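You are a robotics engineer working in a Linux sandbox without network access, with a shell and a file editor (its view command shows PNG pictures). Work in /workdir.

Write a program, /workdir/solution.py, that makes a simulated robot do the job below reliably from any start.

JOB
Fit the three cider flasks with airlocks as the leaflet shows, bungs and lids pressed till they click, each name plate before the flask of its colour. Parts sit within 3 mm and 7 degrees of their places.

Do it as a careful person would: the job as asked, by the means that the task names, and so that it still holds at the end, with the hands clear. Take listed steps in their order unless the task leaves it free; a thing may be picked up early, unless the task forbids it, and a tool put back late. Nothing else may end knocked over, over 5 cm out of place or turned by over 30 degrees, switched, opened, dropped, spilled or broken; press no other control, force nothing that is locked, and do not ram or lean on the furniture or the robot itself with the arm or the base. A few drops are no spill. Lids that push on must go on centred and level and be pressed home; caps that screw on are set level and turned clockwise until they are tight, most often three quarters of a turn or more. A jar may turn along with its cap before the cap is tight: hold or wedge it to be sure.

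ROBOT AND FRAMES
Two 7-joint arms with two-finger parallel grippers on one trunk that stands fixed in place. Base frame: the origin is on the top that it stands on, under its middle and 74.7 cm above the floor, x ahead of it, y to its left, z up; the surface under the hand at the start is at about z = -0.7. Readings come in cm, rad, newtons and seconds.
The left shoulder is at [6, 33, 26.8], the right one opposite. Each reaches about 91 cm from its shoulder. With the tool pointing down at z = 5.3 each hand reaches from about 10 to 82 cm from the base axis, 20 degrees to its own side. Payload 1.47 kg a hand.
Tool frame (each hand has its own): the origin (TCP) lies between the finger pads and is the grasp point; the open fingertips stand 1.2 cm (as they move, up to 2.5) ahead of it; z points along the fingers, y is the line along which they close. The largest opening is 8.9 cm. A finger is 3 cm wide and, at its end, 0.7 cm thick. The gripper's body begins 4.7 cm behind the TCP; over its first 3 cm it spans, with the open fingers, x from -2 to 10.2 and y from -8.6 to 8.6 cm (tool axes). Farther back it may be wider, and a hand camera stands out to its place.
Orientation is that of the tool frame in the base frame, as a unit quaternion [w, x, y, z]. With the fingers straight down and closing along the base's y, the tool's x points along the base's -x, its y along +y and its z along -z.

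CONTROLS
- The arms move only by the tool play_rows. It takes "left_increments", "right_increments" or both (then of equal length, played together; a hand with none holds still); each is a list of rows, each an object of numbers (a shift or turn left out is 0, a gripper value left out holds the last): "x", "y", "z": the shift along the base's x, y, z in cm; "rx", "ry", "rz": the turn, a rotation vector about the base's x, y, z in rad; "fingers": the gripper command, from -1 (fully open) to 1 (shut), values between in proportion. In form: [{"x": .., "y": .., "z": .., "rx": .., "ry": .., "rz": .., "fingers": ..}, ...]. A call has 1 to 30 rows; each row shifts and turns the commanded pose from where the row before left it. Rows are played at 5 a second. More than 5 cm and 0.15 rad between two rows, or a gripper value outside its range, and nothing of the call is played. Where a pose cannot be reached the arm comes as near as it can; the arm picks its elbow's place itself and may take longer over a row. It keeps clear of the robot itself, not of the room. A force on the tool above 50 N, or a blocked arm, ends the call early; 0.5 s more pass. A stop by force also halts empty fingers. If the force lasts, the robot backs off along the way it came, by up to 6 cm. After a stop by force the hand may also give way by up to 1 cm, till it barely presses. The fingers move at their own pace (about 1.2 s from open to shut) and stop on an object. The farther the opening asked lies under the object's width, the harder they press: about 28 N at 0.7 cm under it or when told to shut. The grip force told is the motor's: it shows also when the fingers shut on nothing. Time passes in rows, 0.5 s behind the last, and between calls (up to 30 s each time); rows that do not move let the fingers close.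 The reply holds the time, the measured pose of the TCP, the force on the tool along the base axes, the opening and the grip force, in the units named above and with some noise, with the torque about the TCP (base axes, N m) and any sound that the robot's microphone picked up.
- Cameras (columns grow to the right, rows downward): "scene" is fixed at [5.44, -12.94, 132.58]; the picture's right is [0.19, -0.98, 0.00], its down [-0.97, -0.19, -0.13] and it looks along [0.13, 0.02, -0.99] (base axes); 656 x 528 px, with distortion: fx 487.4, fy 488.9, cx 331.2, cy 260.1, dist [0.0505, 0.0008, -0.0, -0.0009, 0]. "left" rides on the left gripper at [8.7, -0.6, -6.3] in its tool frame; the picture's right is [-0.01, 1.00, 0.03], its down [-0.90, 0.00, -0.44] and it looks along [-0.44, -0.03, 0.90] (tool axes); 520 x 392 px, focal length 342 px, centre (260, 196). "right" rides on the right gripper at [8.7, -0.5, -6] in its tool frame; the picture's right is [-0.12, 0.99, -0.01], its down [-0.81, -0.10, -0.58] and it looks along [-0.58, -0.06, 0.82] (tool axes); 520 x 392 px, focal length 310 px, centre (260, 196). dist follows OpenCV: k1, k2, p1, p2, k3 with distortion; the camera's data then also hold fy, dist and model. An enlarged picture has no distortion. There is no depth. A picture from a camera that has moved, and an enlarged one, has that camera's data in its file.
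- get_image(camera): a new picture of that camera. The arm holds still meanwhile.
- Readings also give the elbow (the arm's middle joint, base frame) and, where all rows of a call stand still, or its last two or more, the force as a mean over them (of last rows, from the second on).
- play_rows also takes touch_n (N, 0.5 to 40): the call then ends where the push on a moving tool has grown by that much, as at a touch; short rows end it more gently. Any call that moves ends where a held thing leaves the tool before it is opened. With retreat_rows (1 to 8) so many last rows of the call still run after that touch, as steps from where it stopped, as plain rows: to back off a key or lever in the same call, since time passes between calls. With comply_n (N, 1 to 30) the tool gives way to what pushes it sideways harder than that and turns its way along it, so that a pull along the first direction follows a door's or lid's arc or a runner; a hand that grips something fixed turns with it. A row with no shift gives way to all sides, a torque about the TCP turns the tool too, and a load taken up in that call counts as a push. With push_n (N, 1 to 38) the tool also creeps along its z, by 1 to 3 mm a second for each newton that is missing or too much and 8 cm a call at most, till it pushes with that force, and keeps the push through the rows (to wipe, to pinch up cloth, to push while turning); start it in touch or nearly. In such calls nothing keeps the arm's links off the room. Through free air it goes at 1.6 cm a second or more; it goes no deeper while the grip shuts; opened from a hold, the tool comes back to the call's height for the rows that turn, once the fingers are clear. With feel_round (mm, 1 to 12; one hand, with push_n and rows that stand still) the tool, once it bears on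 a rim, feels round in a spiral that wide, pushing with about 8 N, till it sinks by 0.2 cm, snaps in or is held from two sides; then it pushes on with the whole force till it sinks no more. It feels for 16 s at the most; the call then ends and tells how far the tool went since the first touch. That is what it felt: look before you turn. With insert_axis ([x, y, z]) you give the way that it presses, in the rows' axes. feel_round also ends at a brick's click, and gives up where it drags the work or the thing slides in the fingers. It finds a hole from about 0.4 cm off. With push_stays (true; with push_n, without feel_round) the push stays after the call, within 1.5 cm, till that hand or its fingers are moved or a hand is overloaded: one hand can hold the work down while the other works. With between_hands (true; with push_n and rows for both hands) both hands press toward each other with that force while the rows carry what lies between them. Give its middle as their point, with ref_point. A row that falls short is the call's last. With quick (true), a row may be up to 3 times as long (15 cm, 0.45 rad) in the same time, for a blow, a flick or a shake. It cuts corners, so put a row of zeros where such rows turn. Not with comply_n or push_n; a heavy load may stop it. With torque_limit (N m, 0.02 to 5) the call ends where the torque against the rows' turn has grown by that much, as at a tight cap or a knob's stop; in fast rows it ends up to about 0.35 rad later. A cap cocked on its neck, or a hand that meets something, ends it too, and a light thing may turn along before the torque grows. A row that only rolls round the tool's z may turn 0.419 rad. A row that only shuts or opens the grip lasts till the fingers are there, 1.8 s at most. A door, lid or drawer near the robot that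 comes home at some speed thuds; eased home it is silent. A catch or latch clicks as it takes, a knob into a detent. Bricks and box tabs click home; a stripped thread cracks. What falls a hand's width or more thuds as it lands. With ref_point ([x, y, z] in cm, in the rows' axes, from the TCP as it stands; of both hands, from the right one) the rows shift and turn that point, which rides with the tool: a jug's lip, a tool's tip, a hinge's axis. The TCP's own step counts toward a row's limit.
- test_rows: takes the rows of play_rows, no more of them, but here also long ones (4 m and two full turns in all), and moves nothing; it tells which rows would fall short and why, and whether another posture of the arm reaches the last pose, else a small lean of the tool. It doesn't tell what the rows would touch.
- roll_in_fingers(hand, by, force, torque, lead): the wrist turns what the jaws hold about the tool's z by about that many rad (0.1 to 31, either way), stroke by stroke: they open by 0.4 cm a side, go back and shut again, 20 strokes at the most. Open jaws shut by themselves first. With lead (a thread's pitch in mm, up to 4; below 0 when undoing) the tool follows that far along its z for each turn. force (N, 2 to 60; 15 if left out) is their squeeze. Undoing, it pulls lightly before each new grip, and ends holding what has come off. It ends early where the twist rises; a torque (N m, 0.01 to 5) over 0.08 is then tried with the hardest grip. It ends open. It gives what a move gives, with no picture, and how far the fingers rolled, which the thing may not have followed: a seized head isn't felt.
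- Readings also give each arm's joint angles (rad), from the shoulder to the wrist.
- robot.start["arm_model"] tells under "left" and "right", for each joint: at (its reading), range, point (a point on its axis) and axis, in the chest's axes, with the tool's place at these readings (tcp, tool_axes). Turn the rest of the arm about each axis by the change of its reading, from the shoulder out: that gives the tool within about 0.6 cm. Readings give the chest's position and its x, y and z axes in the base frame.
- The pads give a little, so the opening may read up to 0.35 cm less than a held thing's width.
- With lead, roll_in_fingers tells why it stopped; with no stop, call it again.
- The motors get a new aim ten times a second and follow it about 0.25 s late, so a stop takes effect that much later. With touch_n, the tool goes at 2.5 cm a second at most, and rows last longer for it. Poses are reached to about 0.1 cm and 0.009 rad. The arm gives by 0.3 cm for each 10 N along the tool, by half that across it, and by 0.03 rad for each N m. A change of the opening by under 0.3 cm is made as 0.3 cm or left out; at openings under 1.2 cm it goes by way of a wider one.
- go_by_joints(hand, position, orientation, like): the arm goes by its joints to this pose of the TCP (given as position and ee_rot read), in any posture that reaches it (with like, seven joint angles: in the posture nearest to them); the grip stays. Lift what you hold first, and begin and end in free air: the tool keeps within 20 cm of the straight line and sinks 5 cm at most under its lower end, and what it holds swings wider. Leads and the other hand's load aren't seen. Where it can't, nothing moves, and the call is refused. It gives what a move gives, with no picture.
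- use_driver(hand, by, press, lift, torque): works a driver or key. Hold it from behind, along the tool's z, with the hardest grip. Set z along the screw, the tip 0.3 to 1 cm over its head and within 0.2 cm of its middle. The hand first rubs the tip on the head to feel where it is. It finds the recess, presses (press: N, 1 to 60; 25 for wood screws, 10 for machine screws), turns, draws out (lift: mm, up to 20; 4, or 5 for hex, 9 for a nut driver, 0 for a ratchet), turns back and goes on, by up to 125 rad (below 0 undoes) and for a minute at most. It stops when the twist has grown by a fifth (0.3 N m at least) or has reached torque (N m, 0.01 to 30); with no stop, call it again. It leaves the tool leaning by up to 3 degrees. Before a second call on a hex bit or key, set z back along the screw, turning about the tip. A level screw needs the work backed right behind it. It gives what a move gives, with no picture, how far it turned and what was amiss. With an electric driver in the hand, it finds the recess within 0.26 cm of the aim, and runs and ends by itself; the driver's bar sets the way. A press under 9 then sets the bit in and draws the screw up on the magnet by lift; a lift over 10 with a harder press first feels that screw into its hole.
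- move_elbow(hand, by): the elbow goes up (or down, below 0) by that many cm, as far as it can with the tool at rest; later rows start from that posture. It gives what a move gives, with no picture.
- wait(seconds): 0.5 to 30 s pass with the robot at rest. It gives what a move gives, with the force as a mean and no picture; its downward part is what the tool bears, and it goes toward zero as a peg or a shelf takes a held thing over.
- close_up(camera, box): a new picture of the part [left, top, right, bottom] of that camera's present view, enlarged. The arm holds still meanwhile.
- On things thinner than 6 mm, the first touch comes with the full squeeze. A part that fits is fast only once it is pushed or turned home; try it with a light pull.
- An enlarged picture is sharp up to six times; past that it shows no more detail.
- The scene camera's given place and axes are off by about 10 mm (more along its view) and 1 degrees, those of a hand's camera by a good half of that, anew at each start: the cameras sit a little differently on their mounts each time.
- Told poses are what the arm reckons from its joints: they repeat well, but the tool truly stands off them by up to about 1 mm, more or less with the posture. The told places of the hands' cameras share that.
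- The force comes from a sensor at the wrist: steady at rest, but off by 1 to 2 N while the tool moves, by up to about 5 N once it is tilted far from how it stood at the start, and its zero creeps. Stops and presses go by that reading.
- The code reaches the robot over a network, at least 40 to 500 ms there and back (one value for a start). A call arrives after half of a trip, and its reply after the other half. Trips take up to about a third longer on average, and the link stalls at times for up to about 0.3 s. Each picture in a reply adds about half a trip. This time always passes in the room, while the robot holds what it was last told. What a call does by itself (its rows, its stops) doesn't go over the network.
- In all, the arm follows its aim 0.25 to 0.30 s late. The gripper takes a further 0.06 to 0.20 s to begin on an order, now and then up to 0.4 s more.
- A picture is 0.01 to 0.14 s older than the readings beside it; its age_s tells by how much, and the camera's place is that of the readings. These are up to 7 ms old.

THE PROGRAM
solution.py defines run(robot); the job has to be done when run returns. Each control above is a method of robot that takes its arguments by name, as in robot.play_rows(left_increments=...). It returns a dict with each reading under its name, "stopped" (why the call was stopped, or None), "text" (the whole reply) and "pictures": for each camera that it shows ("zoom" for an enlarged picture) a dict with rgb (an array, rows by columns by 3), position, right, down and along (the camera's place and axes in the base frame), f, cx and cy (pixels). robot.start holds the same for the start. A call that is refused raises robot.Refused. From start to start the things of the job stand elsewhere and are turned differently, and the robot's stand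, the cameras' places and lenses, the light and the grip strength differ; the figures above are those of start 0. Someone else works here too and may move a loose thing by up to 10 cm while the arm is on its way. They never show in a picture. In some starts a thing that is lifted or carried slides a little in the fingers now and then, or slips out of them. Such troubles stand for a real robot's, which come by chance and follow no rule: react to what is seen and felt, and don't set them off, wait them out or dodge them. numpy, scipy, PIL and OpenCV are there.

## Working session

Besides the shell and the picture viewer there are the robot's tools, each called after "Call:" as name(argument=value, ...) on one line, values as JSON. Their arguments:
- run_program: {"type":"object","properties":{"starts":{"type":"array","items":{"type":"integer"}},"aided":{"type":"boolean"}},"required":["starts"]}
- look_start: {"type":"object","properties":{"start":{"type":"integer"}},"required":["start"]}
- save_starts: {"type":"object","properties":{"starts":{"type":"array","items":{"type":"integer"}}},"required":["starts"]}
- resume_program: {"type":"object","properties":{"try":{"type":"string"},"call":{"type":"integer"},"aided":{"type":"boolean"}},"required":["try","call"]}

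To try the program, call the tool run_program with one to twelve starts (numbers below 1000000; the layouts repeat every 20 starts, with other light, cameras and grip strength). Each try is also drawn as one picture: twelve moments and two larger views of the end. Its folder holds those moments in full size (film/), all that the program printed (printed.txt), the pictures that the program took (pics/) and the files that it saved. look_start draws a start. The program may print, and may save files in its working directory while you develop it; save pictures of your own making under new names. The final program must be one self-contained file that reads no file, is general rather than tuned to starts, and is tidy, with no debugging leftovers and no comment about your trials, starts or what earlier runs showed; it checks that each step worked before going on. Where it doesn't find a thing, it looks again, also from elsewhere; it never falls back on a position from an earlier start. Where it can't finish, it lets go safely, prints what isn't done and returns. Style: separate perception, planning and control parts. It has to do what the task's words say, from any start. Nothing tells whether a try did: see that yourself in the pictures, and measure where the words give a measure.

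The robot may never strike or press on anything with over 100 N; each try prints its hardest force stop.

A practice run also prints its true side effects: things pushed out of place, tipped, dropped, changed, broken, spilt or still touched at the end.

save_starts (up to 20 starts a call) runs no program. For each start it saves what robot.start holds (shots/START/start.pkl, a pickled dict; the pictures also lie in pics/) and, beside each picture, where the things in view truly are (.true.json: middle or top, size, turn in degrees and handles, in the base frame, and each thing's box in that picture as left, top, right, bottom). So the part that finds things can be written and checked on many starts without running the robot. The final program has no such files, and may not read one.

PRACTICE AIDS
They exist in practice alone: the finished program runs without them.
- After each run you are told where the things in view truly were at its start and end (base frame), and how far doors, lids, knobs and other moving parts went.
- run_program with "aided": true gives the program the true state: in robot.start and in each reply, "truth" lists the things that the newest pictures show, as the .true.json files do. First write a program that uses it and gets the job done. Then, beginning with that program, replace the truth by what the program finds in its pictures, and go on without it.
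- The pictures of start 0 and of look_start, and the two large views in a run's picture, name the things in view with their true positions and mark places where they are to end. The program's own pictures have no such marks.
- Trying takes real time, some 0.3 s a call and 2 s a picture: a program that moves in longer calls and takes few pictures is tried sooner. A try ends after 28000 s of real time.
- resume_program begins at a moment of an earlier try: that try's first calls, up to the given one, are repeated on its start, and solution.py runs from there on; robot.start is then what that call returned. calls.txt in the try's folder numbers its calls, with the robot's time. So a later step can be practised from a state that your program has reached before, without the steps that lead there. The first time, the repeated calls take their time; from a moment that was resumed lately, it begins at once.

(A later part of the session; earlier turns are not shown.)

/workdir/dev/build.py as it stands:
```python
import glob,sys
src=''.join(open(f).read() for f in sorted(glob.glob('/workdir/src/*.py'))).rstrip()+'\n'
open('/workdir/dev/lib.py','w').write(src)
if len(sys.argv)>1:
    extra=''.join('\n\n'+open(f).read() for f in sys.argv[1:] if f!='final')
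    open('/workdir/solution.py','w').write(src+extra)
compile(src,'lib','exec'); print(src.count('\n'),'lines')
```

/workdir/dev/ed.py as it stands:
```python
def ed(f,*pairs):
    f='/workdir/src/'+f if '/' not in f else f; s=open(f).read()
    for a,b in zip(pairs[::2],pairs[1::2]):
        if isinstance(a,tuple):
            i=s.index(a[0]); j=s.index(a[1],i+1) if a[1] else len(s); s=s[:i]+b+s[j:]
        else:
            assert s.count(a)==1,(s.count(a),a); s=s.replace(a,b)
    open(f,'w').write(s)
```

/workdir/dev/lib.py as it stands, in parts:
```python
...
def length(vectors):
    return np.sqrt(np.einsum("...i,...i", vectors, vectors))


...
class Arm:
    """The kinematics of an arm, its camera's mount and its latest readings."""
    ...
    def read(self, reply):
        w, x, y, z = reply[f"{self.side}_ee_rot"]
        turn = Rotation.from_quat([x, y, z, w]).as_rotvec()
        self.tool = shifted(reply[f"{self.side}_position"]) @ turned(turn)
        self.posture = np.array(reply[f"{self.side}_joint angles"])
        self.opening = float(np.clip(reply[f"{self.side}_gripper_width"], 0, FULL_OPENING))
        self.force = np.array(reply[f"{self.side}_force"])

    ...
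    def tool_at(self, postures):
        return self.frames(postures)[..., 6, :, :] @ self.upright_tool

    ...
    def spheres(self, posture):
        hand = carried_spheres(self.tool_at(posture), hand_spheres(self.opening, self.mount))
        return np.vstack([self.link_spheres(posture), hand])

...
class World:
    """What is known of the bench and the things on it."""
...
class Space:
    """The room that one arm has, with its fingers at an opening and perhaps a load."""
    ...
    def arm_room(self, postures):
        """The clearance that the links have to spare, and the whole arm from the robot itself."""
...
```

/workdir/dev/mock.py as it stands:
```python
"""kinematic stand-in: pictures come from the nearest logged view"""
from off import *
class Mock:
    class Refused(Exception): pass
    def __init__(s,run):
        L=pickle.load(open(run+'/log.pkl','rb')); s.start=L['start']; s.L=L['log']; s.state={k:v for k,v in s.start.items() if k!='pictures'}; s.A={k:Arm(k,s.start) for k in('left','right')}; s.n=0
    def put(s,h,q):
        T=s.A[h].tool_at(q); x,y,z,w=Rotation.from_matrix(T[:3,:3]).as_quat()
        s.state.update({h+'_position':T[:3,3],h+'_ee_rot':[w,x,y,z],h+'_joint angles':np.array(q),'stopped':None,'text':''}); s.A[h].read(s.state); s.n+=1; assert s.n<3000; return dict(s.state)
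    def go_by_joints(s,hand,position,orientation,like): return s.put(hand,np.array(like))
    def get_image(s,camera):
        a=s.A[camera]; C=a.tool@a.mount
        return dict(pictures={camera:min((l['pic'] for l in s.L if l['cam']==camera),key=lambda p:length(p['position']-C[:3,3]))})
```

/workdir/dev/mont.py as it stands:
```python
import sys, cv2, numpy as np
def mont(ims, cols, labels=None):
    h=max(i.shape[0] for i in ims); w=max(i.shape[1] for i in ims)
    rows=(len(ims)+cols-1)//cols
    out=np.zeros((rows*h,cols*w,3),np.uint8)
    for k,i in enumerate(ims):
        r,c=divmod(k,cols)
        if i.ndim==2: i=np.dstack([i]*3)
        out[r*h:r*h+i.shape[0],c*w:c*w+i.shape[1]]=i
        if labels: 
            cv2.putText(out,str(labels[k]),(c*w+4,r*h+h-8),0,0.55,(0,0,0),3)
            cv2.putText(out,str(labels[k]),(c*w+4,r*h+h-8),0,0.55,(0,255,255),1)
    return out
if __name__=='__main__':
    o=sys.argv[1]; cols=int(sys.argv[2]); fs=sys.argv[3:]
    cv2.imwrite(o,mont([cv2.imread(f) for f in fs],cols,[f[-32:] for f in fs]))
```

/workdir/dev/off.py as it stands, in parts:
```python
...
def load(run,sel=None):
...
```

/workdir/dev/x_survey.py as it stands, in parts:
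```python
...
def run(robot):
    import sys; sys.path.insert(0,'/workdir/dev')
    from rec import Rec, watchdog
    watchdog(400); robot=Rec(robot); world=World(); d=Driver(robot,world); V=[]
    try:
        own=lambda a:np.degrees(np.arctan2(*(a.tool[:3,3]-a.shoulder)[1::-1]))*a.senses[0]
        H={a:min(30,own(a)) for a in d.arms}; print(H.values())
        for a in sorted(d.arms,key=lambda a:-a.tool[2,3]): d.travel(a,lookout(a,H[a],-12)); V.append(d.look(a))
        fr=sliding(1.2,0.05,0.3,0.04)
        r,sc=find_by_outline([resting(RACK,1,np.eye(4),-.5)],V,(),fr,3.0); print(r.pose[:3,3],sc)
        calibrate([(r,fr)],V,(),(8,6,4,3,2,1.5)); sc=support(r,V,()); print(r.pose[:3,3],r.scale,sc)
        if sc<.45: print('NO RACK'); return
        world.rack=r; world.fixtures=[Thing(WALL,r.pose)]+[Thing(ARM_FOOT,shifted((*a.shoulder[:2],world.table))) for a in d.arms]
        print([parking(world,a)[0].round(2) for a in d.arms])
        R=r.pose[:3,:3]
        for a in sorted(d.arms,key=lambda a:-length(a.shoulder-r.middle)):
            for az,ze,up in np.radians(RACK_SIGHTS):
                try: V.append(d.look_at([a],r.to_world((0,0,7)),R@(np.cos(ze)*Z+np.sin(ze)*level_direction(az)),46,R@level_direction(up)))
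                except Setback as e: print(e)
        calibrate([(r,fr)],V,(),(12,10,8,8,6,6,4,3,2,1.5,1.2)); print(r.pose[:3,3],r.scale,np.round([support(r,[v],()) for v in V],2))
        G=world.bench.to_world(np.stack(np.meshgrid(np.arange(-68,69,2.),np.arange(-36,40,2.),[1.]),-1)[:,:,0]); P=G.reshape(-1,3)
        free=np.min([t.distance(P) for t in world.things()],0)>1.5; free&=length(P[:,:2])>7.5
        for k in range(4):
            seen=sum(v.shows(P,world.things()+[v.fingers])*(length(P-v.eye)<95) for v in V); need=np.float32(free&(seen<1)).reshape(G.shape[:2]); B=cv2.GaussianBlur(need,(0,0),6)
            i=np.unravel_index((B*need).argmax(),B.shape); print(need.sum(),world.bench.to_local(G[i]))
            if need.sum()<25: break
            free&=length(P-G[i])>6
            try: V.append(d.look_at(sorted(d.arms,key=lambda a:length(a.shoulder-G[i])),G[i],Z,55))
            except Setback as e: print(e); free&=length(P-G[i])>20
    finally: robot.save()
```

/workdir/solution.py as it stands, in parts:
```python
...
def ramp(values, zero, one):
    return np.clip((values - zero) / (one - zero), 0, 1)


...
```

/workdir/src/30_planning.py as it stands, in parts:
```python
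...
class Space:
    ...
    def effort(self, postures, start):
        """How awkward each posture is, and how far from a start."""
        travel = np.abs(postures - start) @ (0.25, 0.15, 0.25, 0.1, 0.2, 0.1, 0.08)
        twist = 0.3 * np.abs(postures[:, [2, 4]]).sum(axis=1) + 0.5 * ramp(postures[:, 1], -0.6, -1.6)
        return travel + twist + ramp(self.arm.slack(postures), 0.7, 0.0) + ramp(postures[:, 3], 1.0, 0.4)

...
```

Call:
run_program(starts=[60,61,62], aided=true)

```text
start 60: the program ran to its end; ended at 52 s after 30 calls; force stops 0; side effects: none; picture: runs/012_start60/film.png
truly, at the start (base frame, cm): airlock cup middle [12.2, 18.9, 3.5], turned -90.0 degrees; airlock bell middle [51.8, -4.0, 1.3], turned 164.0 degrees; red name plate middle [46.0, -51.7, 2.4], turned 125.0 degrees; airlock cup middle [20.2, 29.0, 3.5], turned -64.0 degrees; airlock bell middle [20.0, 3.9, 1.3], turned 67.0 degrees; yellow name plate middle [50.8, -58.5, 2.4], turned 124.0 degrees; airlock cup middle [40.7, 14.2, 3.5], turned -90.0 degrees; airlock bell middle [47.5, -73.9, 1.3], turned -82.0 degrees; green name plate middle [55.7, -65.3, 2.4], turned 125.0 degrees; rubber bung middle [44.6, 23.0, 0.9], turned 4.0 degrees; airlock lid middle [61.2, -28.2, 0.6], turned 39.0 degrees; rubber bung middle [50.4, 15.3, 0.9], turned -137.0 degrees; airlock lid middle [39.5, 5.9, 0.6], turned 137.0 degrees; rubber bung middle [65.4, -35.5, 0.9], turned 60.0 degrees; airlock lid middle [63.3, -53.7, 0.6], turned -141.0 degrees; leaflet middle [66.7, 23.3, 13.7], turned -80.0 degrees
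truly, at the end (base frame, cm): airlock cup middle [12.2, 18.9, 3.5], turned -90.0 degrees; airlock bell middle [51.8, -4.0, 1.3], turned 164.0 degrees; red name plate middle [46.0, -51.7, 2.4], turned 125.0 degrees; airlock cup middle [20.2, 29.0, 3.5], turned -64.0 degrees; airlock bell middle [20.0, 3.9, 1.3], turned 67.0 degrees; yellow name plate middle [50.8, -58.5, 2.4], turned 124.0 degrees; airlock cup middle [40.7, 14.2, 3.5], turned -90.0 degrees; airlock bell middle [47.5, -73.9, 1.3], turned -82.0 degrees; green name plate middle [55.7, -65.3, 2.4], turned 125.0 degrees; rubber bung middle [44.6, 23.0, 0.9], turned 4.0 degrees; airlock lid middle [61.2, -28.2, 0.6], turned 39.0 degrees; rubber bung middle [50.4, 15.3, 0.9], turned -137.0 degrees; airlock lid middle [39.5, 5.9, 0.6], turned 137.0 degrees; rubber bung middle [65.4, -35.5, 0.9], turned 60.0 degrees; airlock lid middle [63.3, -53.7, 0.6], turned -141.0 degrees
dict_values([np.float64(18.548377587408464), 30])
[ 36.93797155 -22.67971745  -0.14940997] 0.695802630816417
[ 36.98692887 -22.34472888  -0.13538378] 1.0520470372979682 0.7166562190271878
[np.float64(-1.4), np.float64(-1.4)]
  # refused go_by_joints it found no way there; nothing moved
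go_by_joints was refused: it found no way there; nothing moved
[ 36.7111599  -22.77629551  -0.64930642] 1.0663479025983555 [0.73 0.68 0.72 0.74 0.72 0.7  0.72 0.72 0.72]
378.0 [ 68. -36.   1.]
194.0 [68. 38.  1.]
49.0 [6.800000e+01 7.024283e-16 1.000000e+00]
21.0 [-68. -36.   1.]
  # calls 30 pics 12 sim 52 robot wall 64 own 5

start 61: the program ran to its end; ended at 71 s after 38 calls; force stops 0; side effects: none; picture: runs/012_start61/film.png
truly, at the start (base frame, cm): airlock cup middle [55.7, 42.5, 2.8], turned -101.0 degrees; airlock bell middle [72.9, 31.8, 0.9], turned 159.0 degrees; red name plate middle [26.1, 6.6, 1.9], turned -155.0 degrees; airlock cup middle [92.1, 47.8, 2.8], turned 39.0 degrees; airlock bell middle [65.8, 58.3, 0.9], turned 160.0 degrees; yellow name plate middle [13.1, 0.5, 1.9], turned -155.0 degrees; airlock cup middle [86.6, 63.5, 2.8], turned -115.0 degrees; airlock bell middle [75.7, 16.0, 0.9], turned 0.0 degrees; green name plate middle [19.6, 3.5, 1.9], turned 25.0 degrees; rubber bung middle [21.0, 18.9, 0.6], turned -36.0 degrees; airlock lid middle [63.1, 9.6, 0.4], turned 86.0 degrees; airlock lid middle [9.9, -12.1, 0.4], turned -27.0 degrees; rubber bung middle [82.5, 24.9, 0.6], turned -158.0 degrees; airlock lid middle [46.4, -3.4, 0.4], turned 74.0 degrees; slotted block middle [19.6, 3.5, 0.0], turned -155.0 degrees
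truly, at the end (base frame, cm): airlock cup middle [55.7, 42.5, 2.8], turned -101.0 degrees; airlock bell middle [72.9, 31.8, 0.9], turned 159.0 degrees; red name plate middle [26.1, 6.6, 1.9], turned -155.0 degrees; airlock cup middle [92.1, 47.8, 2.8], turned 39.0 degrees; airlock bell middle [65.8, 58.3, 0.9], turned 160.0 degrees; yellow name plate middle [13.1, 0.5, 1.9], turned -155.0 degrees; airlock cup middle [86.6, 63.5, 2.8], turned -115.0 degrees; airlock bell middle [75.7, 16.0, 0.9], turned 0.0 degrees; green name plate middle [19.6, 3.5, 1.9], turned 25.0 degrees; rubber bung middle [21.0, 18.9, 0.6], turned -36.0 degrees; rubber bung middle [-6.4, 22.0, 0.6], turned 130.0 degrees; airlock lid middle [9.9, -12.1, 0.4], turned -27.0 degrees; rubber bung middle [82.5, 24.9, 0.6], turned -158.0 degrees; airlock lid middle [46.4, -3.4, 0.4], turned 74.0 degrees; airlock rest middle [72.8, 40.9, 1.8], turned -141.0 degrees
dict_values([np.float64(-30.11435404825605), 30])
[44.81782649 24.52140086 -1.1695833 ] 0.6469695374046696
[45.17563936 25.40621797 -0.90465195] 0.9097365186873011 0.6575337744556281
[np.float64(-1.4), np.float64(1.4)]
[45.43096591 24.6898382  -0.83699783] 0.926123287867687 [0.65 0.58 0.67 0.73 0.73 0.72 0.69 0.66 0.68 0.66]
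625.0 [-68.  38.   1.]
396.0 [ 68. -36.   1.]
  # joints off 28 left [ 0.37 -0.87  0.4   0.56 -0.09  1.7  -0.58] [ 0.28 -0.67  0.79  0.18 -0.41  1.88 -0.56] None
212.0 [-68. -26.   1.]
36.0 [-46.  10.   1.]
  # calls 38 pics 14 sim 70 robot wall 86 own 5

start 62: the program ran to its end; ended at 65 s after 34 calls; force stops 0; side effects: none; picture: runs/012_start62/film.png
truly, at the start (base frame, cm): airlock cup middle [34.3, 22.4, 3.4], turned -179.0 degrees; airlock bell middle [21.8, -58.5, 1.3], turned 177.0 degrees; red name plate middle [37.6, -53.7, 2.4], turned 69.0 degrees; airlock cup middle [33.4, 4.7, 1.5], turned 88.0 degrees; airlock bell middle [12.3, 16.4, 1.3], turned 148.0 degrees; yellow name plate middle [34.8, -60.8, 2.4], turned -111.0 degrees; airlock cup middle [19.7, -6.1, 1.5], turned 109.0 degrees; airlock bell middle [13.2, -1.7, 1.3], turned 71.0 degrees; green name plate middle [32.1, -68.0, 2.4], turned -111.0 degrees; rubber bung middle [43.3, -8.6, 1.0], turned 88.0 degrees; airlock lid middle [46.1, -31.3, 0.7], turned 120.0 degrees; rubber bung middle [9.8, -73.8, 1.0], turned -36.0 degrees; airlock lid middle [28.9, -76.4, 0.7], turned 178.0 degrees; rubber bung middle [0.7, 10.0, 1.0], turned 127.0 degrees; airlock lid middle [44.9, -77.3, 0.7], turned -91.0 degrees; leaflet middle [57.8, 10.0, 13.2], turned -82.0 degrees
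truly, at the end (base frame, cm): airlock cup middle [34.3, 22.4, 3.4], turned -179.0 degrees; red name plate middle [37.6, -53.7, 2.4], turned 69.0 degrees; airlock cup middle [33.4, 4.7, 1.5], turned 88.0 degrees; airlock bell middle [12.3, 16.4, 1.3], turned 148.0 degrees; yellow name plate middle [34.8, -60.8, 2.4], turned -111.0 degrees; airlock cup middle [19.7, -6.1, 1.5], turned 109.0 degrees; airlock bell middle [13.2, -1.7, 1.3], turned 71.0 degrees; green name plate middle [32.1, -68.0, 2.4], turned -111.0 degrees; rubber bung middle [43.3, -8.6, 1.0], turned 88.0 degrees; airlock lid middle [46.1, -31.3, 0.7], turned 120.0 degrees; rubber bung middle [9.8, -73.8, 1.0], turned -36.0 degrees; airlock lid middle [28.9, -76.4, 0.7], turned 178.0 degrees; rubber bung middle [0.7, 10.0, 1.0], turned 127.0 degrees; airlock lid middle [44.9, -77.3, 0.7], turned -91.0 degrees
dict_values([30, np.float64(-86.94807089893821)])
[ 24.59748398 -29.49338844  -0.78027684] 0.6915652255044703
[ 24.8309928  -29.23279288  -0.85965161] 0.9870427353461064 0.6560919007836786
[np.float64(-1.4), np.float64(-1.4)]
  # refused go_by_joints it found no way there; nothing moved
go_by_joints was refused: it found no way there; nothing moved
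[ 24.50352    -28.94782335  -0.53848886] 0.9831068859133066 [0.64 0.61 0.66 0.64 0.65 0.66 0.62 0.59 0.65]
227.0 [68. 38.  1.]
156.0 [ 68. -10.   1.]
94.0 [-68. -36.   1.]
52.0 [26. 38.  1.]
  # calls 34 pics 13 sim 64 robot wall 76 own 5
```

```bash
cd /workdir && cat > dev/gbj.py <<'E'
from off import *
n=0
for run in sys.argv[1:]:
    L=pickle.load(open(run+'/log.pkl','rb')); A={s:Arm(s,L['start']) for s in('left','right')}
    for i,(c,k,r) in enumerate(L['calls']):
        if c=='go_by_joints':
            a=A[k['hand']]; q=np.array(k['like']); n+=1; o=A['left' if a.side=='right' else 'right']
            if isinstance(r,str) or abs(q-r[a.side+'_joint angles']).max()>.12:
                S=np.linspace(a.posture,q,21); tr=a.tool_at(S)[:,:3,3]; ch=np.linspace(tr[0],tr[-1],21)
                print(run[5:],i+1,a.side[0],a.posture,'->',q,'REF' if isinstance(r,str) else np.array(r[a.side+'_joint angles']),'dev %.0f sag %.1f dist %.0f room %.1f'%(length(tr-ch).max(),min(tr[0,2],tr[-1,2])-tr[:,2].min(),length(tr[0]-tr[-1]),Space(World(),a,o.spheres(o.posture),a.opening).arm_room(S).min()))
        if not isinstance(r,str) and 'left_position' in r:
            for a in A.values(): a.read(r)
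print(n)
E
cd dev && cd .. && PYTHONPATH=dev python dev/gbj.py runs/012_* runs/011_*
```

```text
Traceback (most recent call last):
  File "/workdir/dev/gbj.py", line 1, in <module>
    from off import *
  File "/workdir/dev/off.py", line 2, in <module>
    from lib import *
  File "/workdir/dev/lib.py", line 11, in <module>
    import cv2
ModuleNotFoundError: No module named 'cv2'
```

```bash
cd /workdir && python dev/gbj.py runs/012_* runs/011_*
```

```text
012_start60 17 r [-1.33 -0.3  -0.04  1.29 -0.02  1.93  0.01] -> [ 0.22 -1.22  0.02  2.15 -0.    1.54  0.17] REF dev 9 sag 0.0 dist 40 room 2.7
012_start61 28 l [-0.28 -0.03  0.84  0.85 -0.04  1.25 -1.2 ] -> [ 0.37 -0.87  0.4   0.56 -0.09  1.7  -0.58] [ 0.28 -0.67  0.79  0.18 -0.41  1.89 -0.56] dev 11 sag 0.0 dist 65 room 2.7
012_start62 17 r [-1.45 -0.3  -0.04  1.3  -0.02  1.75  0.02] -> [-0.18 -1.32 -0.04  2.13 -0.    1.72  0.23] REF dev 8 sag 0.0 dist 37 room 2.7
011_start74 11 r [ 1.   -0.3   0.02  1.3   0.02  1.83 -0.01] -> [ 0.25 -1.3   0.1   2.42 -0.    1.38 -0.23] [ 0.77 -1.27 -0.    2.41 -0.36  1.46  0.17] dev 3 sag 0.0 dist 27 room 2.7
011_start74 32 r [ 0.27 -0.78 -0.81  2.12  0.02  1.42  0.04] -> [-0.08 -0.91  0.68  1.98 -0.    1.55  0.58] [ 0.06 -0.83  0.64  1.98 -0.1   1.55  0.68] dev 8 sag 0.0 dist 42 room 2.7
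011_start74 35 r [ 0.06 -0.83  0.64  1.98 -0.1   1.55  0.68] -> [ 0.4  -1.   -0.69  2.03 -0.    1.55 -0.92] [ 0.19 -0.86 -0.64  2.03  0.16  1.57 -1.09] dev 6 sag 0.0 dist 36 room 2.7
80
```

```bash
cd /workdir && PYTHONPATH=dev python - <<'E'
from ed import ed
ed('30_planning.py','0.5 * ramp(postures[:, 1], -0.6, -1.6)','3 * ramp(postures[:, 1], -0.7, -1.4)')
E
sed -i 's/; print(H.values())//; s/; print(r.pose\[:3,3\],sc)$//; s/; print(need.sum(),world.bench.to_local(G\[i\]))//; s/print(r.pose\[:3,3\],r.scale,sc)/print(round(sc,2))/; s/print(r.pose\[:3,3\],r.scale,np.round(\[support(r,\[v\],()) for v in V\],2))/print(r.pose[:3,3].round(2),round(r.scale,3),round(support(r,V,()),2))/; /print(\[parking/d' dev/x_survey.py && python dev/build.py dev/x_survey.py && cd tmp && timeout 300 python - <<'E'
import sys; sys.path[:0]=['/workdir/dev','/workdir']
from mock import Mock
import solution
solution.run(Mock('/workdir/runs/012_start61'))
E
```

```text
1051 lines
0.66
[45.43 24.69 -0.84] 0.926 0.71
  # calls 38 pics 14 sim 0 robot wall 0 own 4
```

Call:
run_program(starts=[63,64,65,66,67,68,69,70,71], aided=true)

```text
start 63: the program ran to its end; ended at 52 s after 26 calls; force stops 0; side effects: none; picture: runs/013_start63/film.png
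truly, at the start (base frame, cm): airlock cup middle [9.4, 4.9, 3.6], turned 150.0 degrees; airlock bell middle [46.5, 4.6, 1.6], turned 153.0 degrees; red name plate middle [15.3, -76.7, 2.7], turned 73.0 degrees; airlock cup middle [42.5, -27.6, 3.6], turned 42.0 degrees; airlock bell middle [46.6, -15.1, 1.6], turned 132.0 degrees; yellow name plate middle [17.5, -69.6, 2.7], turned 73.0 degrees; airlock cup middle [37.2, 3.6, 1.8], turned -94.0 degrees; airlock bell middle [19.3, 8.9, 1.6], turned 164.0 degrees; green name plate middle [19.6, -62.4, 2.7], turned -109.0 degrees; rubber bung middle [44.8, -36.3, 1.3], turned -66.0 degrees; airlock lid middle [50.1, 12.5, 1.1], turned -168.0 degrees; rubber bung middle [46.1, -45.2, 1.3], turned 66.0 degrees; airlock lid middle [41.1, -1.5, 1.1], turned -128.0 degrees; rubber bung middle [34.3, -68.4, 1.3], turned 104.0 degrees; airlock lid middle [41.1, -59.1, 1.1], turned 13.0 degrees; leaflet middle [65.8, -1.6, 14.2], turned -96.0 degrees
truly, at the end (base frame, cm): airlock cup middle [9.4, 4.9, 3.6], turned 150.0 degrees; airlock bell middle [46.5, 4.6, 1.6], turned 153.0 degrees; red name plate middle [15.3, -76.7, 2.7], turned 73.0 degrees; airlock cup middle [42.5, -27.6, 3.6], turned 42.0 degrees; airlock bell middle [46.6, -15.1, 1.6], turned 132.0 degrees; yellow name plate middle [17.5, -69.6, 2.7], turned 73.0 degrees; airlock cup middle [37.2, 3.6, 1.8], turned -94.0 degrees; airlock bell middle [19.3, 8.9, 1.6], turned 164.0 degrees; green name plate middle [19.6, -62.4, 2.7], turned -109.0 degrees; rubber bung middle [44.8, -36.3, 1.3], turned -66.0 degrees; airlock lid middle [50.1, 12.5, 1.1], turned -168.0 degrees; rubber bung middle [46.1, -45.2, 1.3], turned 66.0 degrees; airlock lid middle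 [41.1, -1.5, 1.1], turned -128.0 degrees; rubber bung middle [34.3, -68.4, 1.3], turned 104.0 degrees; airlock lid middle [41.1, -59.1, 1.1], turned 13.0 degrees
0.69
[ 26.03 -32.89  -0.13] 0.959 0.72
  # joints off 24 right [-0.08  0.09 -0.04  1.54 -0.26  1.38  1.2 ] [ 0.09  0.09 -0.21  1.55 -0.24  1.37  1.19] None
  # calls 26 pics 11 sim 51 robot wall 77 own 5

start 64: the program ran to its end; ended at 64 s after 29 calls; force stops 0; side effects: none; picture: runs/013_start64/film.png
truly, at the start (base frame, cm): airlock cup middle [47.2, -5.6, 3.4], turned 6.0 degrees; airlock bell middle [44.7, 19.4, 1.3], turned 87.0 degrees; airlock cup middle [47.6, 2.7, 3.4], turned -165.0 degrees; yellow name plate middle [35.5, -70.6, 2.4], turned 98.0 degrees; airlock cup middle [15.3, 3.7, 3.4], turned 36.0 degrees; airlock bell middle [20.5, 13.1, 1.3], turned 114.0 degrees; green name plate middle [36.6, -78.4, 2.4], turned -82.0 degrees; rubber bung middle [48.4, -16.2, 1.0], turned -119.0 degrees; airlock lid middle [46.9, -22.3, 0.7], turned -31.0 degrees; rubber bung middle [49.8, -47.7, 1.0], turned 174.0 degrees; airlock lid middle [34.8, 23.7, 0.7], turned -149.0 degrees; rubber bung middle [52.1, -64.2, 1.0], turned -92.0 degrees; airlock lid middle [54.8, -25.3, 0.7], turned 96.0 degrees; airlock rest middle [31.3, 8.3, 0.9], turned -76.0 degrees
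truly, at the end (base frame, cm): airlock cup middle [47.2, -5.6, 3.4], turned 6.0 degrees; airlock bell middle [44.7, 19.4, 1.3], turned 87.0 degrees; airlock cup middle [47.6, 2.7, 3.4], turned -165.0 degrees; airlock bell middle [27.1, -59.7, 1.3], turned -77.0 degrees; airlock cup middle [15.3, 3.7, 3.4], turned 36.0 degrees; airlock bell middle [20.5, 13.1, 1.3], turned 114.0 degrees; rubber bung middle [48.4, -16.2, 1.0], turned -119.0 degrees; airlock lid middle [46.9, -22.3, 0.7], turned -31.0 degrees; rubber bung middle [49.8, -47.7, 1.0], turned 174.0 degrees; airlock lid middle [34.8, 23.7, 0.7], turned -149.0 degrees; rubber bung middle [52.1, -64.2, 1.0], turned -92.0 degrees; airlock lid middle [54.8, -25.3, 0.7], turned 96.0 degrees
0.69
[ 33.45 -28.4   -0.43] 1.012 0.71
  # joints off 26 right [-0.99  0.08 -0.66  1.53 -0.    1.    0.21] [-1.16  0.07 -0.48  1.53 -0.02  1.    0.22] None
  # calls 29 pics 12 sim 63 robot wall 86 own 4

start 65: the program ran to its end; ended at 59 s after 34 calls; force stops 0; side effects: none; picture: runs/013_start65/film.png
truly, at the start (base frame, cm): airlock cup middle [9.1, 0.7, 3.4], turned 140.0 degrees; airlock bell middle [2.1, -85.4, 1.2], turned 97.0 degrees; airlock cup middle [43.5, -27.6, 3.4], turned 90.0 degrees; airlock bell middle [29.0, -51.3, 1.2], turned -41.0 degrees; airlock cup middle [30.3, -4.6, 3.4], turned 132.0 degrees; airlock bell middle [12.2, 11.8, 1.2], turned -62.0 degrees; rubber bung middle [39.5, 7.8, 0.9], turned -5.0 degrees; airlock lid middle [37.1, -13.6, 0.6], turned 116.0 degrees; rubber bung middle [33.2, -45.8, 0.9], turned 119.0 degrees; airlock lid middle [38.8, 0.2, 0.6], turned -101.0 degrees; rubber bung middle [47.2, -6.1, 0.9], turned -27.0 degrees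; airlock lid middle [39.0, -55.1, 0.6], turned 101.0 degrees; leaflet middle [63.1, 2.9, 12.5], turned -98.0 degrees; airlock rest middle [23.6, 1.7, 0.8], turned -100.0 degrees
truly, at the end (base frame, cm): airlock cup middle [9.1, 0.7, 3.4], turned 140.0 degrees; airlock bell middle [2.1, -85.4, 1.2], turned 97.0 degrees; red name plate middle [16.7, -67.7, 2.3], turned 58.0 degrees; airlock cup middle [43.5, -27.6, 3.4], turned 90.0 degrees; airlock bell middle [29.0, -51.3, 1.2], turned -41.0 degrees; yellow name plate middle [21.2, -61.0, 2.3], turned 57.0 degrees; airlock cup middle [30.3, -4.6, 3.4], turned 132.0 degrees; airlock bell middle [12.2, 11.8, 1.2], turned -62.0 degrees; green name plate middle [12.3, -74.5, 2.3], turned 57.0 degrees; rubber bung middle [39.5, 7.8, 0.9], turned -5.0 degrees; airlock lid middle [37.1, -13.6, 0.6], turned 116.0 degrees; rubber bung middle [33.2, -45.8, 0.9], turned 119.0 degrees; airlock lid middle [38.8, 0.2, 0.6], turned -101.0 degrees; rubber bung middle [47.2, -6.1, 0.9], turned -27.0 degrees; airlock lid middle [39.0, -55.1, 0.6], turned 101.0 degrees; leaflet middle [63.1, 2.9, 12.5], turned -98.0 degrees
0.64
[ 20.1  -31.66  -0.72] 1.032 0.63
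  # joints off 27 right [-2.33  0.14  0.3   1.51  0.    0.86 -0.16] [-2.2   0.14  0.14  1.51  0.04  0.87 -0.18] None
  # calls 34 pics 13 sim 59 robot wall 84 own 4

start 66: the program ran to its end; ended at 64 s after 33 calls; force stops 0; side effects: none; picture: runs/013_start66/film.png
truly, at the start (base frame, cm): airlock cup middle [52.0, 15.4, 3.4], turned 28.0 degrees; airlock bell middle [9.7, -4.5, 1.4], turned 102.0 degrees; red name plate middle [39.0, -57.2, 2.4], turned 87.0 degrees; airlock cup middle [18.2, -16.3, 3.4], turned 9.0 degrees; airlock bell middle [23.2, -65.4, 1.4], turned -43.0 degrees; yellow name plate middle [38.6, -64.5, 2.4], turned -93.0 degrees; airlock cup middle [42.9, 3.8, 3.4], turned 71.0 degrees; airlock bell middle [32.5, 26.9, 1.4], turned 178.0 degrees; green name plate middle [38.2, -71.8, 2.4], turned -93.0 degrees; rubber bung middle [52.1, -47.4, 1.1], turned -85.0 degrees; airlock lid middle [47.9, -4.5, 0.9], turned -71.0 degrees; rubber bung middle [49.8, -59.6, 1.1], turned 72.0 degrees; airlock lid middle [57.5, -18.3, 0.9], turned -110.0 degrees; rubber bung middle [36.1, 10.3, 1.1], turned -135.0 degrees; airlock lid middle [58.1, -64.8, 0.9], turned 150.0 degrees; airlock rest middle [29.2, 10.0, 2.3], turned -83.0 degrees
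truly, at the end (base frame, cm): airlock cup middle [52.0, 15.4, 3.4], turned 28.0 degrees; airlock bell middle [9.7, -4.5, 1.4], turned 102.0 degrees; red name plate middle [39.0, -57.2, 2.4], turned 87.0 degrees; airlock cup middle [18.2, -16.3, 3.4], turned 9.0 degrees; airlock bell middle [23.2, -65.4, 1.4], turned -43.0 degrees; yellow name plate middle [38.6, -64.5, 2.4], turned -93.0 degrees; airlock cup middle [42.9, 3.8, 3.4], turned 71.0 degrees; airlock bell middle [32.5, 26.9, 1.4], turned 178.0 degrees; green name plate middle [38.2, -71.8, 2.4], turned -93.0 degrees; rubber bung middle [52.1, -47.4, 1.1], turned -85.0 degrees; airlock lid middle [47.9, -4.5, 0.9], turned -71.0 degrees; rubber bung middle [49.8, -59.6, 1.1], turned 72.0 degrees; airlock lid middle [57.5, -18.3, 0.9], turned -110.0 degrees; rubber bung middle [36.1, 10.3, 1.1], turned -135.0 degrees; airlock lid middle [58.1, -64.8, 0.9], turned 150.0 degrees
0.7
[ 35.25 -24.66  -0.33] 0.937 0.7
  # calls 33 pics 14 sim 64 robot wall 90 own 4

start 67: the program ran to its end; ended at 56 s after 31 calls; force stops 0; side effects: none; picture: runs/013_start67/film.png
truly, at the start (base frame, cm): airlock cup middle [36.4, 9.9, 2.8], turned 82.0 degrees; airlock bell middle [14.1, 17.3, 0.8], turned 115.0 degrees; red name plate middle [47.6, -50.6, 1.8], turned 87.0 degrees; airlock cup middle [36.0, 15.4, 1.1], turned 71.0 degrees; yellow name plate middle [47.2, -57.8, 1.8], turned 87.0 degrees; airlock cup middle [49.0, -8.2, 2.8], turned 1.0 degrees; airlock bell middle [27.6, -47.7, 0.8], turned 138.0 degrees; green name plate middle [46.9, -65.1, 1.8], turned 87.0 degrees; rubber bung middle [62.2, -17.5, 0.5], turned -67.0 degrees; airlock lid middle [72.4, -36.7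, 0.3], turned 100.0 degrees; rubber bung middle [59.1, -6.9, 0.5], turned 36.0 degrees; airlock lid middle [50.4, 3.5, 0.3], turned -79.0 degrees; rubber bung middle [45.8, 18.0, 0.5], turned 69.0 degrees; airlock lid middle [65.0, -50.8, 0.3], turned -72.0 degrees; airlock rest middle [26.0, 18.4, 0.4], turned -103.0 degrees; leaflet middle [63.8, 30.2, 13.5], turned -76.0 degrees
truly, at the end (base frame, cm): airlock cup middle [36.4, 9.9, 2.8], turned 82.0 degrees; red name plate middle [47.6, -50.6, 1.8], turned 87.0 degrees; airlock cup middle [36.0, 15.4, 1.1], turned 71.0 degrees; airlock bell middle [10.2, -1.9, 0.8], turned 173.0 degrees; yellow name plate middle [47.2, -57.8, 1.8], turned 87.0 degrees; airlock cup middle [49.0, -8.2, 2.8], turned 1.0 degrees; airlock bell middle [27.6, -47.7, 0.8], turned 138.0 degrees; green name plate middle [46.9, -65.1, 1.8], turned 87.0 degrees; rubber bung middle [62.2, -17.5, 0.5], turned -67.0 degrees; airlock lid middle [72.4, -36.7, 0.3], turned 100.0 degrees; rubber bung middle [59.1, -6.9, 0.5], turned 36.0 degrees; airlock lid middle [50.4, 3.5, 0.3], turned -79.0 degrees; rubber bung middle [45.8, 18.0, 0.5], turned 69.0 degrees; airlock lid middle [65.0, -50.8, 0.3], turned -72.0 degrees
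0.67
[ 37.2  -21.17  -0.89] 0.931 0.71
  # calls 31 pics 13 sim 56 robot wall 83 own 6

start 68: the program ran to its end; ended at 69 s after 38 calls; force stops 0; side effects: none; picture: runs/013_start68/film.png
truly, at the start (base frame, cm): airlock cup middle [43.0, 35.0, 3.6], turned 62.0 degrees; airlock bell middle [52.1, -3.1, 1.6], turned 22.0 degrees; red name plate middle [41.8, -40.9, 2.6], turned 101.0 degrees; airlock cup middle [11.7, 20.3, 3.6], turned 70.0 degrees; airlock bell middle [23.6, 34.7, 1.6], turned 9.0 degrees; yellow name plate middle [40.4, -33.5, 2.6], turned -79.0 degrees; airlock cup middle [47.9, 25.8, 3.6], turned 85.0 degrees; airlock bell middle [13.7, 11.4, 1.6], turned -69.0 degrees; green name plate middle [38.9, -26.2, 2.6], turned 103.0 degrees; rubber bung middle [54.0, -34.9, 1.3], turned 5.0 degrees; airlock lid middle [46.9, -19.7, 1.0], turned -117.0 degrees; rubber bung middle [26.2, 51.3, 1.3], turned -19.0 degrees; airlock lid middle [51.3, 9.7, 1.0], turned -158.0 degrees; rubber bung middle [42.7, -48.1, 1.3], turned -37.0 degrees; airlock lid middle [40.3, 23.3, 1.0], turned -71.0 degrees; slotted block middle [40.4, -33.5, 0.6], turned -79.0 degrees
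truly, at the end (base frame, cm): airlock cup middle [43.0, 35.0, 3.6], turned 62.0 degrees; airlock bell middle [52.1, -3.1, 1.6], turned 22.0 degrees; red name plate middle [41.8, -40.9, 2.6], turned 101.0 degrees; airlock cup middle [11.7, 20.3, 3.6], turned 70.0 degrees; airlock bell middle [23.6, 34.7, 1.6], turned 9.0 degrees; yellow name plate middle [40.4, -33.5, 2.6], turned -79.0 degrees; airlock cup middle [47.9, 25.8, 3.6], turned 85.0 degrees; airlock bell middle [13.7, 11.4, 1.6], turned -69.0 degrees; green name plate middle [38.9, -26.2, 2.6], turned 103.0 degrees; rubber bung middle [54.0, -34.9, 1.3], turned 5.0 degrees; airlock lid middle [46.9, -19.7, 1.0], turned -117.0 degrees; rubber bung middle [26.2, 51.3, 1.3], turned -19.0 degrees; airlock lid middle [51.3, 9.7, 1.0], turned -158.0 degrees; rubber bung middle [42.7, -48.1, 1.3], turned -37.0 degrees; airlock lid middle [40.3, 23.3, 1.0], turned -71.0 degrees
0.63
[32.2   0.39 -0.3 ] 0.957 0.61
  # calls 38 pics 14 sim 69 robot wall 97 own 6

start 69: the program ran to its end; ended at 55 s after 34 calls; force stops 0; side effects: none; picture: runs/013_start69/film.png
truly, at the start (base frame, cm): airlock cup middle [2.8, 19.4, 4.2], turned 75.0 degrees; airlock bell middle [36.7, 4.2, 1.9], turned -86.0 degrees; red name plate middle [66.5, -58.5, 3.1], turned 127.0 degrees; airlock cup middle [46.2, -5.9, 4.2], turned 26.0 degrees; airlock bell middle [48.7, 0.7, 1.9], turned 41.0 degrees; yellow name plate middle [61.4, -51.8, 3.1], turned 127.0 degrees; airlock cup middle [32.1, 23.9, 4.2], turned 54.0 degrees; airlock bell middle [19.4, 22.9, 1.9], turned 66.0 degrees; green name plate middle [56.3, -45.1, 3.1], turned 127.0 degrees; rubber bung middle [27.1, 9.6, 1.6],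 turned -145.0 degrees; airlock lid middle [64.3, -35.9, 1.3], turned 155.0 degrees; rubber bung middle [50.9, -14.5, 1.6], turned 64.0 degrees; airlock lid middle [37.5, 14.4, 1.3], turned 126.0 degrees; rubber bung middle [48.4, -48.7, 1.6], turned -155.0 degrees; airlock lid middle [71.5, -34.5, 1.3], turned -99.0 degrees; leaflet middle [50.7, 27.2, 13.5], turned -56.0 degrees
truly, at the end (base frame, cm): airlock cup middle [2.8, 19.4, 4.2], turned 75.0 degrees; airlock bell middle [36.7, 4.2, 1.9], turned -86.0 degrees; red name plate middle [66.5, -58.5, 3.1], turned 127.0 degrees; airlock cup middle [46.2, -5.9, 4.2], turned 26.0 degrees; airlock bell middle [48.7, 0.7, 1.9], turned 41.0 degrees; yellow name plate middle [61.4, -51.8, 3.1], turned 127.0 degrees; airlock cup middle [32.1, 23.9, 4.2], turned 54.0 degrees; airlock bell middle [19.4, 22.9, 1.9], turned 66.0 degrees; green name plate middle [56.3, -45.1, 3.1], turned 127.0 degrees; rubber bung middle [27.1, 9.6, 1.6], turned -145.0 degrees; airlock lid middle [64.3, -35.9, 1.3], turned 155.0 degrees; rubber bung middle [50.9, -14.5, 1.6], turned 64.0 degrees; airlock lid middle [37.5, 14.4, 1.3], turned 126.0 degrees; rubber bung middle [48.4, -48.7, 1.6], turned -155.0 degrees; airlock lid middle [71.5, -34.5, 1.3], turned -99.0 degrees
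0.61
[ 37.44 -20.32  -0.2 ] 1.082 0.66
  # refused go_by_joints it found no way there; nothing moved
go_by_joints was refused: it found no way there; nothing moved
the right arm has no free way
  # calls 34 pics 12 sim 55 robot wall 78 own 5

start 70: the program ran to its end; ended at 60 s after 29 calls; force stops 0; side effects: none; picture: runs/013_start70/film.png
truly, at the start (base frame, cm): airlock cup middle [88.9, 5.3, 3.2], turned -41.0 degrees; airlock bell middle [57.0, -8.7, 1.3], turned -134.0 degrees; red name plate middle [10.0, 14.4, 2.3], turned 25.0 degrees; airlock cup middle [73.6, -17.3, 3.2], turned 134.0 degrees; airlock bell middle [44.4, 21.8, 1.3], turned -95.0 degrees; yellow name plate middle [16.6, 17.4, 2.3], turned 25.0 degrees; airlock cup middle [41.6, -9.9, 3.2], turned -149.0 degrees; airlock bell middle [74.9, 18.1, 1.3], turned 55.0 degrees; green name plate middle [3.4, 11.3, 2.3], turned 25.0 degrees; rubber bung middle [22.0, -7.6, 1.0], turned 101.0 degrees; airlock lid middle [10.7, -19.4, 0.7], turned -141.0 degrees; rubber bung middle [31.9, -8.3, 1.0], turned -108.0 degrees; airlock lid middle [51.1, -12.4, 0.7], turned -175.0 degrees; rubber bung middle [-6.9, -9.9, 1.0], turned -7.0 degrees; airlock lid middle [31.7, -17.5, 0.7], turned -158.0 degrees; airlock rest middle [65.1, 4.7, 2.2], turned 178.0 degrees
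truly, at the end (base frame, cm): airlock cup middle [88.9, 5.3, 3.2], turned -41.0 degrees; airlock bell middle [57.0, -8.7, 1.3], turned -134.0 degrees; red name plate middle [10.0, 14.4, 2.3], turned 25.0 degrees; airlock cup middle [73.6, -17.3, 3.2], turned 134.0 degrees; airlock bell middle [44.4, 21.8, 1.3], turned -95.0 degrees; yellow name plate middle [16.6, 17.4, 2.3], turned 25.0 degrees; airlock cup middle [41.6, -9.9, 3.2], turned -149.0 degrees; airlock bell middle [74.9, 18.1, 1.3], turned 55.0 degrees; green name plate middle [3.4, 11.3, 2.3], turned 25.0 degrees; rubber bung middle [22.0, -7.6, 1.0], turned 101.0 degrees; airlock lid middle [10.7, -19.4, 0.7], turned -141.0 degrees; rubber bung middle [31.9, -8.3, 1.0], turned -108.0 degrees; airlock lid middle [51.1, -12.4, 0.7], turned -175.0 degrees; rubber bung middle [-6.9, -9.9, 1.0], turned -7.0 degrees; airlock lid middle [31.7, -17.5, 0.7], turned -158.0 degrees
0.54
the left arm has no free way
[33.69  4.29 -0.51] 0.928 0.7
the right arm has no free way
the right arm has no free way
  # calls 29 pics 11 sim 60 robot wall 92 own 5

start 71: the program ran to its end; ended at 67 s after 32 calls; force stops 0; side effects: none; picture: runs/013_start71/film.png
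truly, at the start (base frame, cm): airlock cup middle [53.2, -15.1, 3.9], turned 123.0 degrees; airlock bell middle [84.6, 1.8, 1.8], turned 74.0 degrees; red name plate middle [16.7, 14.5, 2.9], turned -166.0 degrees; airlock cup middle [60.7, 13.4, 3.9], turned 34.0 degrees; airlock bell middle [75.2, -9.1, 1.8], turned -53.0 degrees; yellow name plate middle [1.3, 10.8, 2.9], turned -166.0 degrees; airlock cup middle [46.3, 9.6, 3.9], turned 37.0 degrees; airlock bell middle [78.5, -22.8, 1.8], turned 121.0 degrees; green name plate middle [9.0, 12.7, 2.9], turned 14.0 degrees; rubber bung middle [16.5, -13.9, 1.5], turned 59.0 degrees; airlock lid middle [43.5, -13.4, 1.2], turned -154.0 degrees; rubber bung middle [5.2, -17.6, 1.5], turned 146.0 degrees; airlock lid middle [38.8, -29.9, 1.2], turned -145.0 degrees; airlock lid middle [32.5, -13.3, 1.2], turned -84.0 degrees
truly, at the end (base frame, cm): airlock cup middle [53.2, -15.1, 3.9], turned 123.0 degrees; airlock bell middle [84.6, 1.8, 1.8], turned 74.0 degrees; red name plate middle [16.7, 14.5, 2.9], turned -166.0 degrees; airlock cup middle [60.7, 13.4, 3.9], turned 34.0 degrees; airlock bell middle [75.2, -9.1, 1.8], turned -53.0 degrees; yellow name plate middle [1.3, 10.8, 2.9], turned -166.0 degrees; airlock cup middle [46.3, 9.6, 3.9], turned 37.0 degrees; airlock bell middle [78.5, -22.8, 1.8], turned 121.0 degrees; green name plate middle [9.0, 12.7, 2.9], turned 14.0 degrees; rubber bung middle [16.5, -13.9, 1.5], turned 59.0 degrees; airlock lid middle [43.5, -13.4, 1.2], turned -154.0 degrees; rubber bung middle [5.2, -17.6, 1.5], turned 146.0 degrees; airlock lid middle [38.8, -29.9, 1.2], turned -145.0 degrees; rubber bung middle [-15.9, 3.5, 1.5], turned -1.0 degrees; airlock lid middle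 [32.5, -13.3, 1.2], turned -84.0 degrees
0.72
[36.83 -0.1  -0.05] 1.009 0.73
the right arm has no free way
the right arm has no free way
  # calls 32 pics 12 sim 66 robot wall 82 own 4
```

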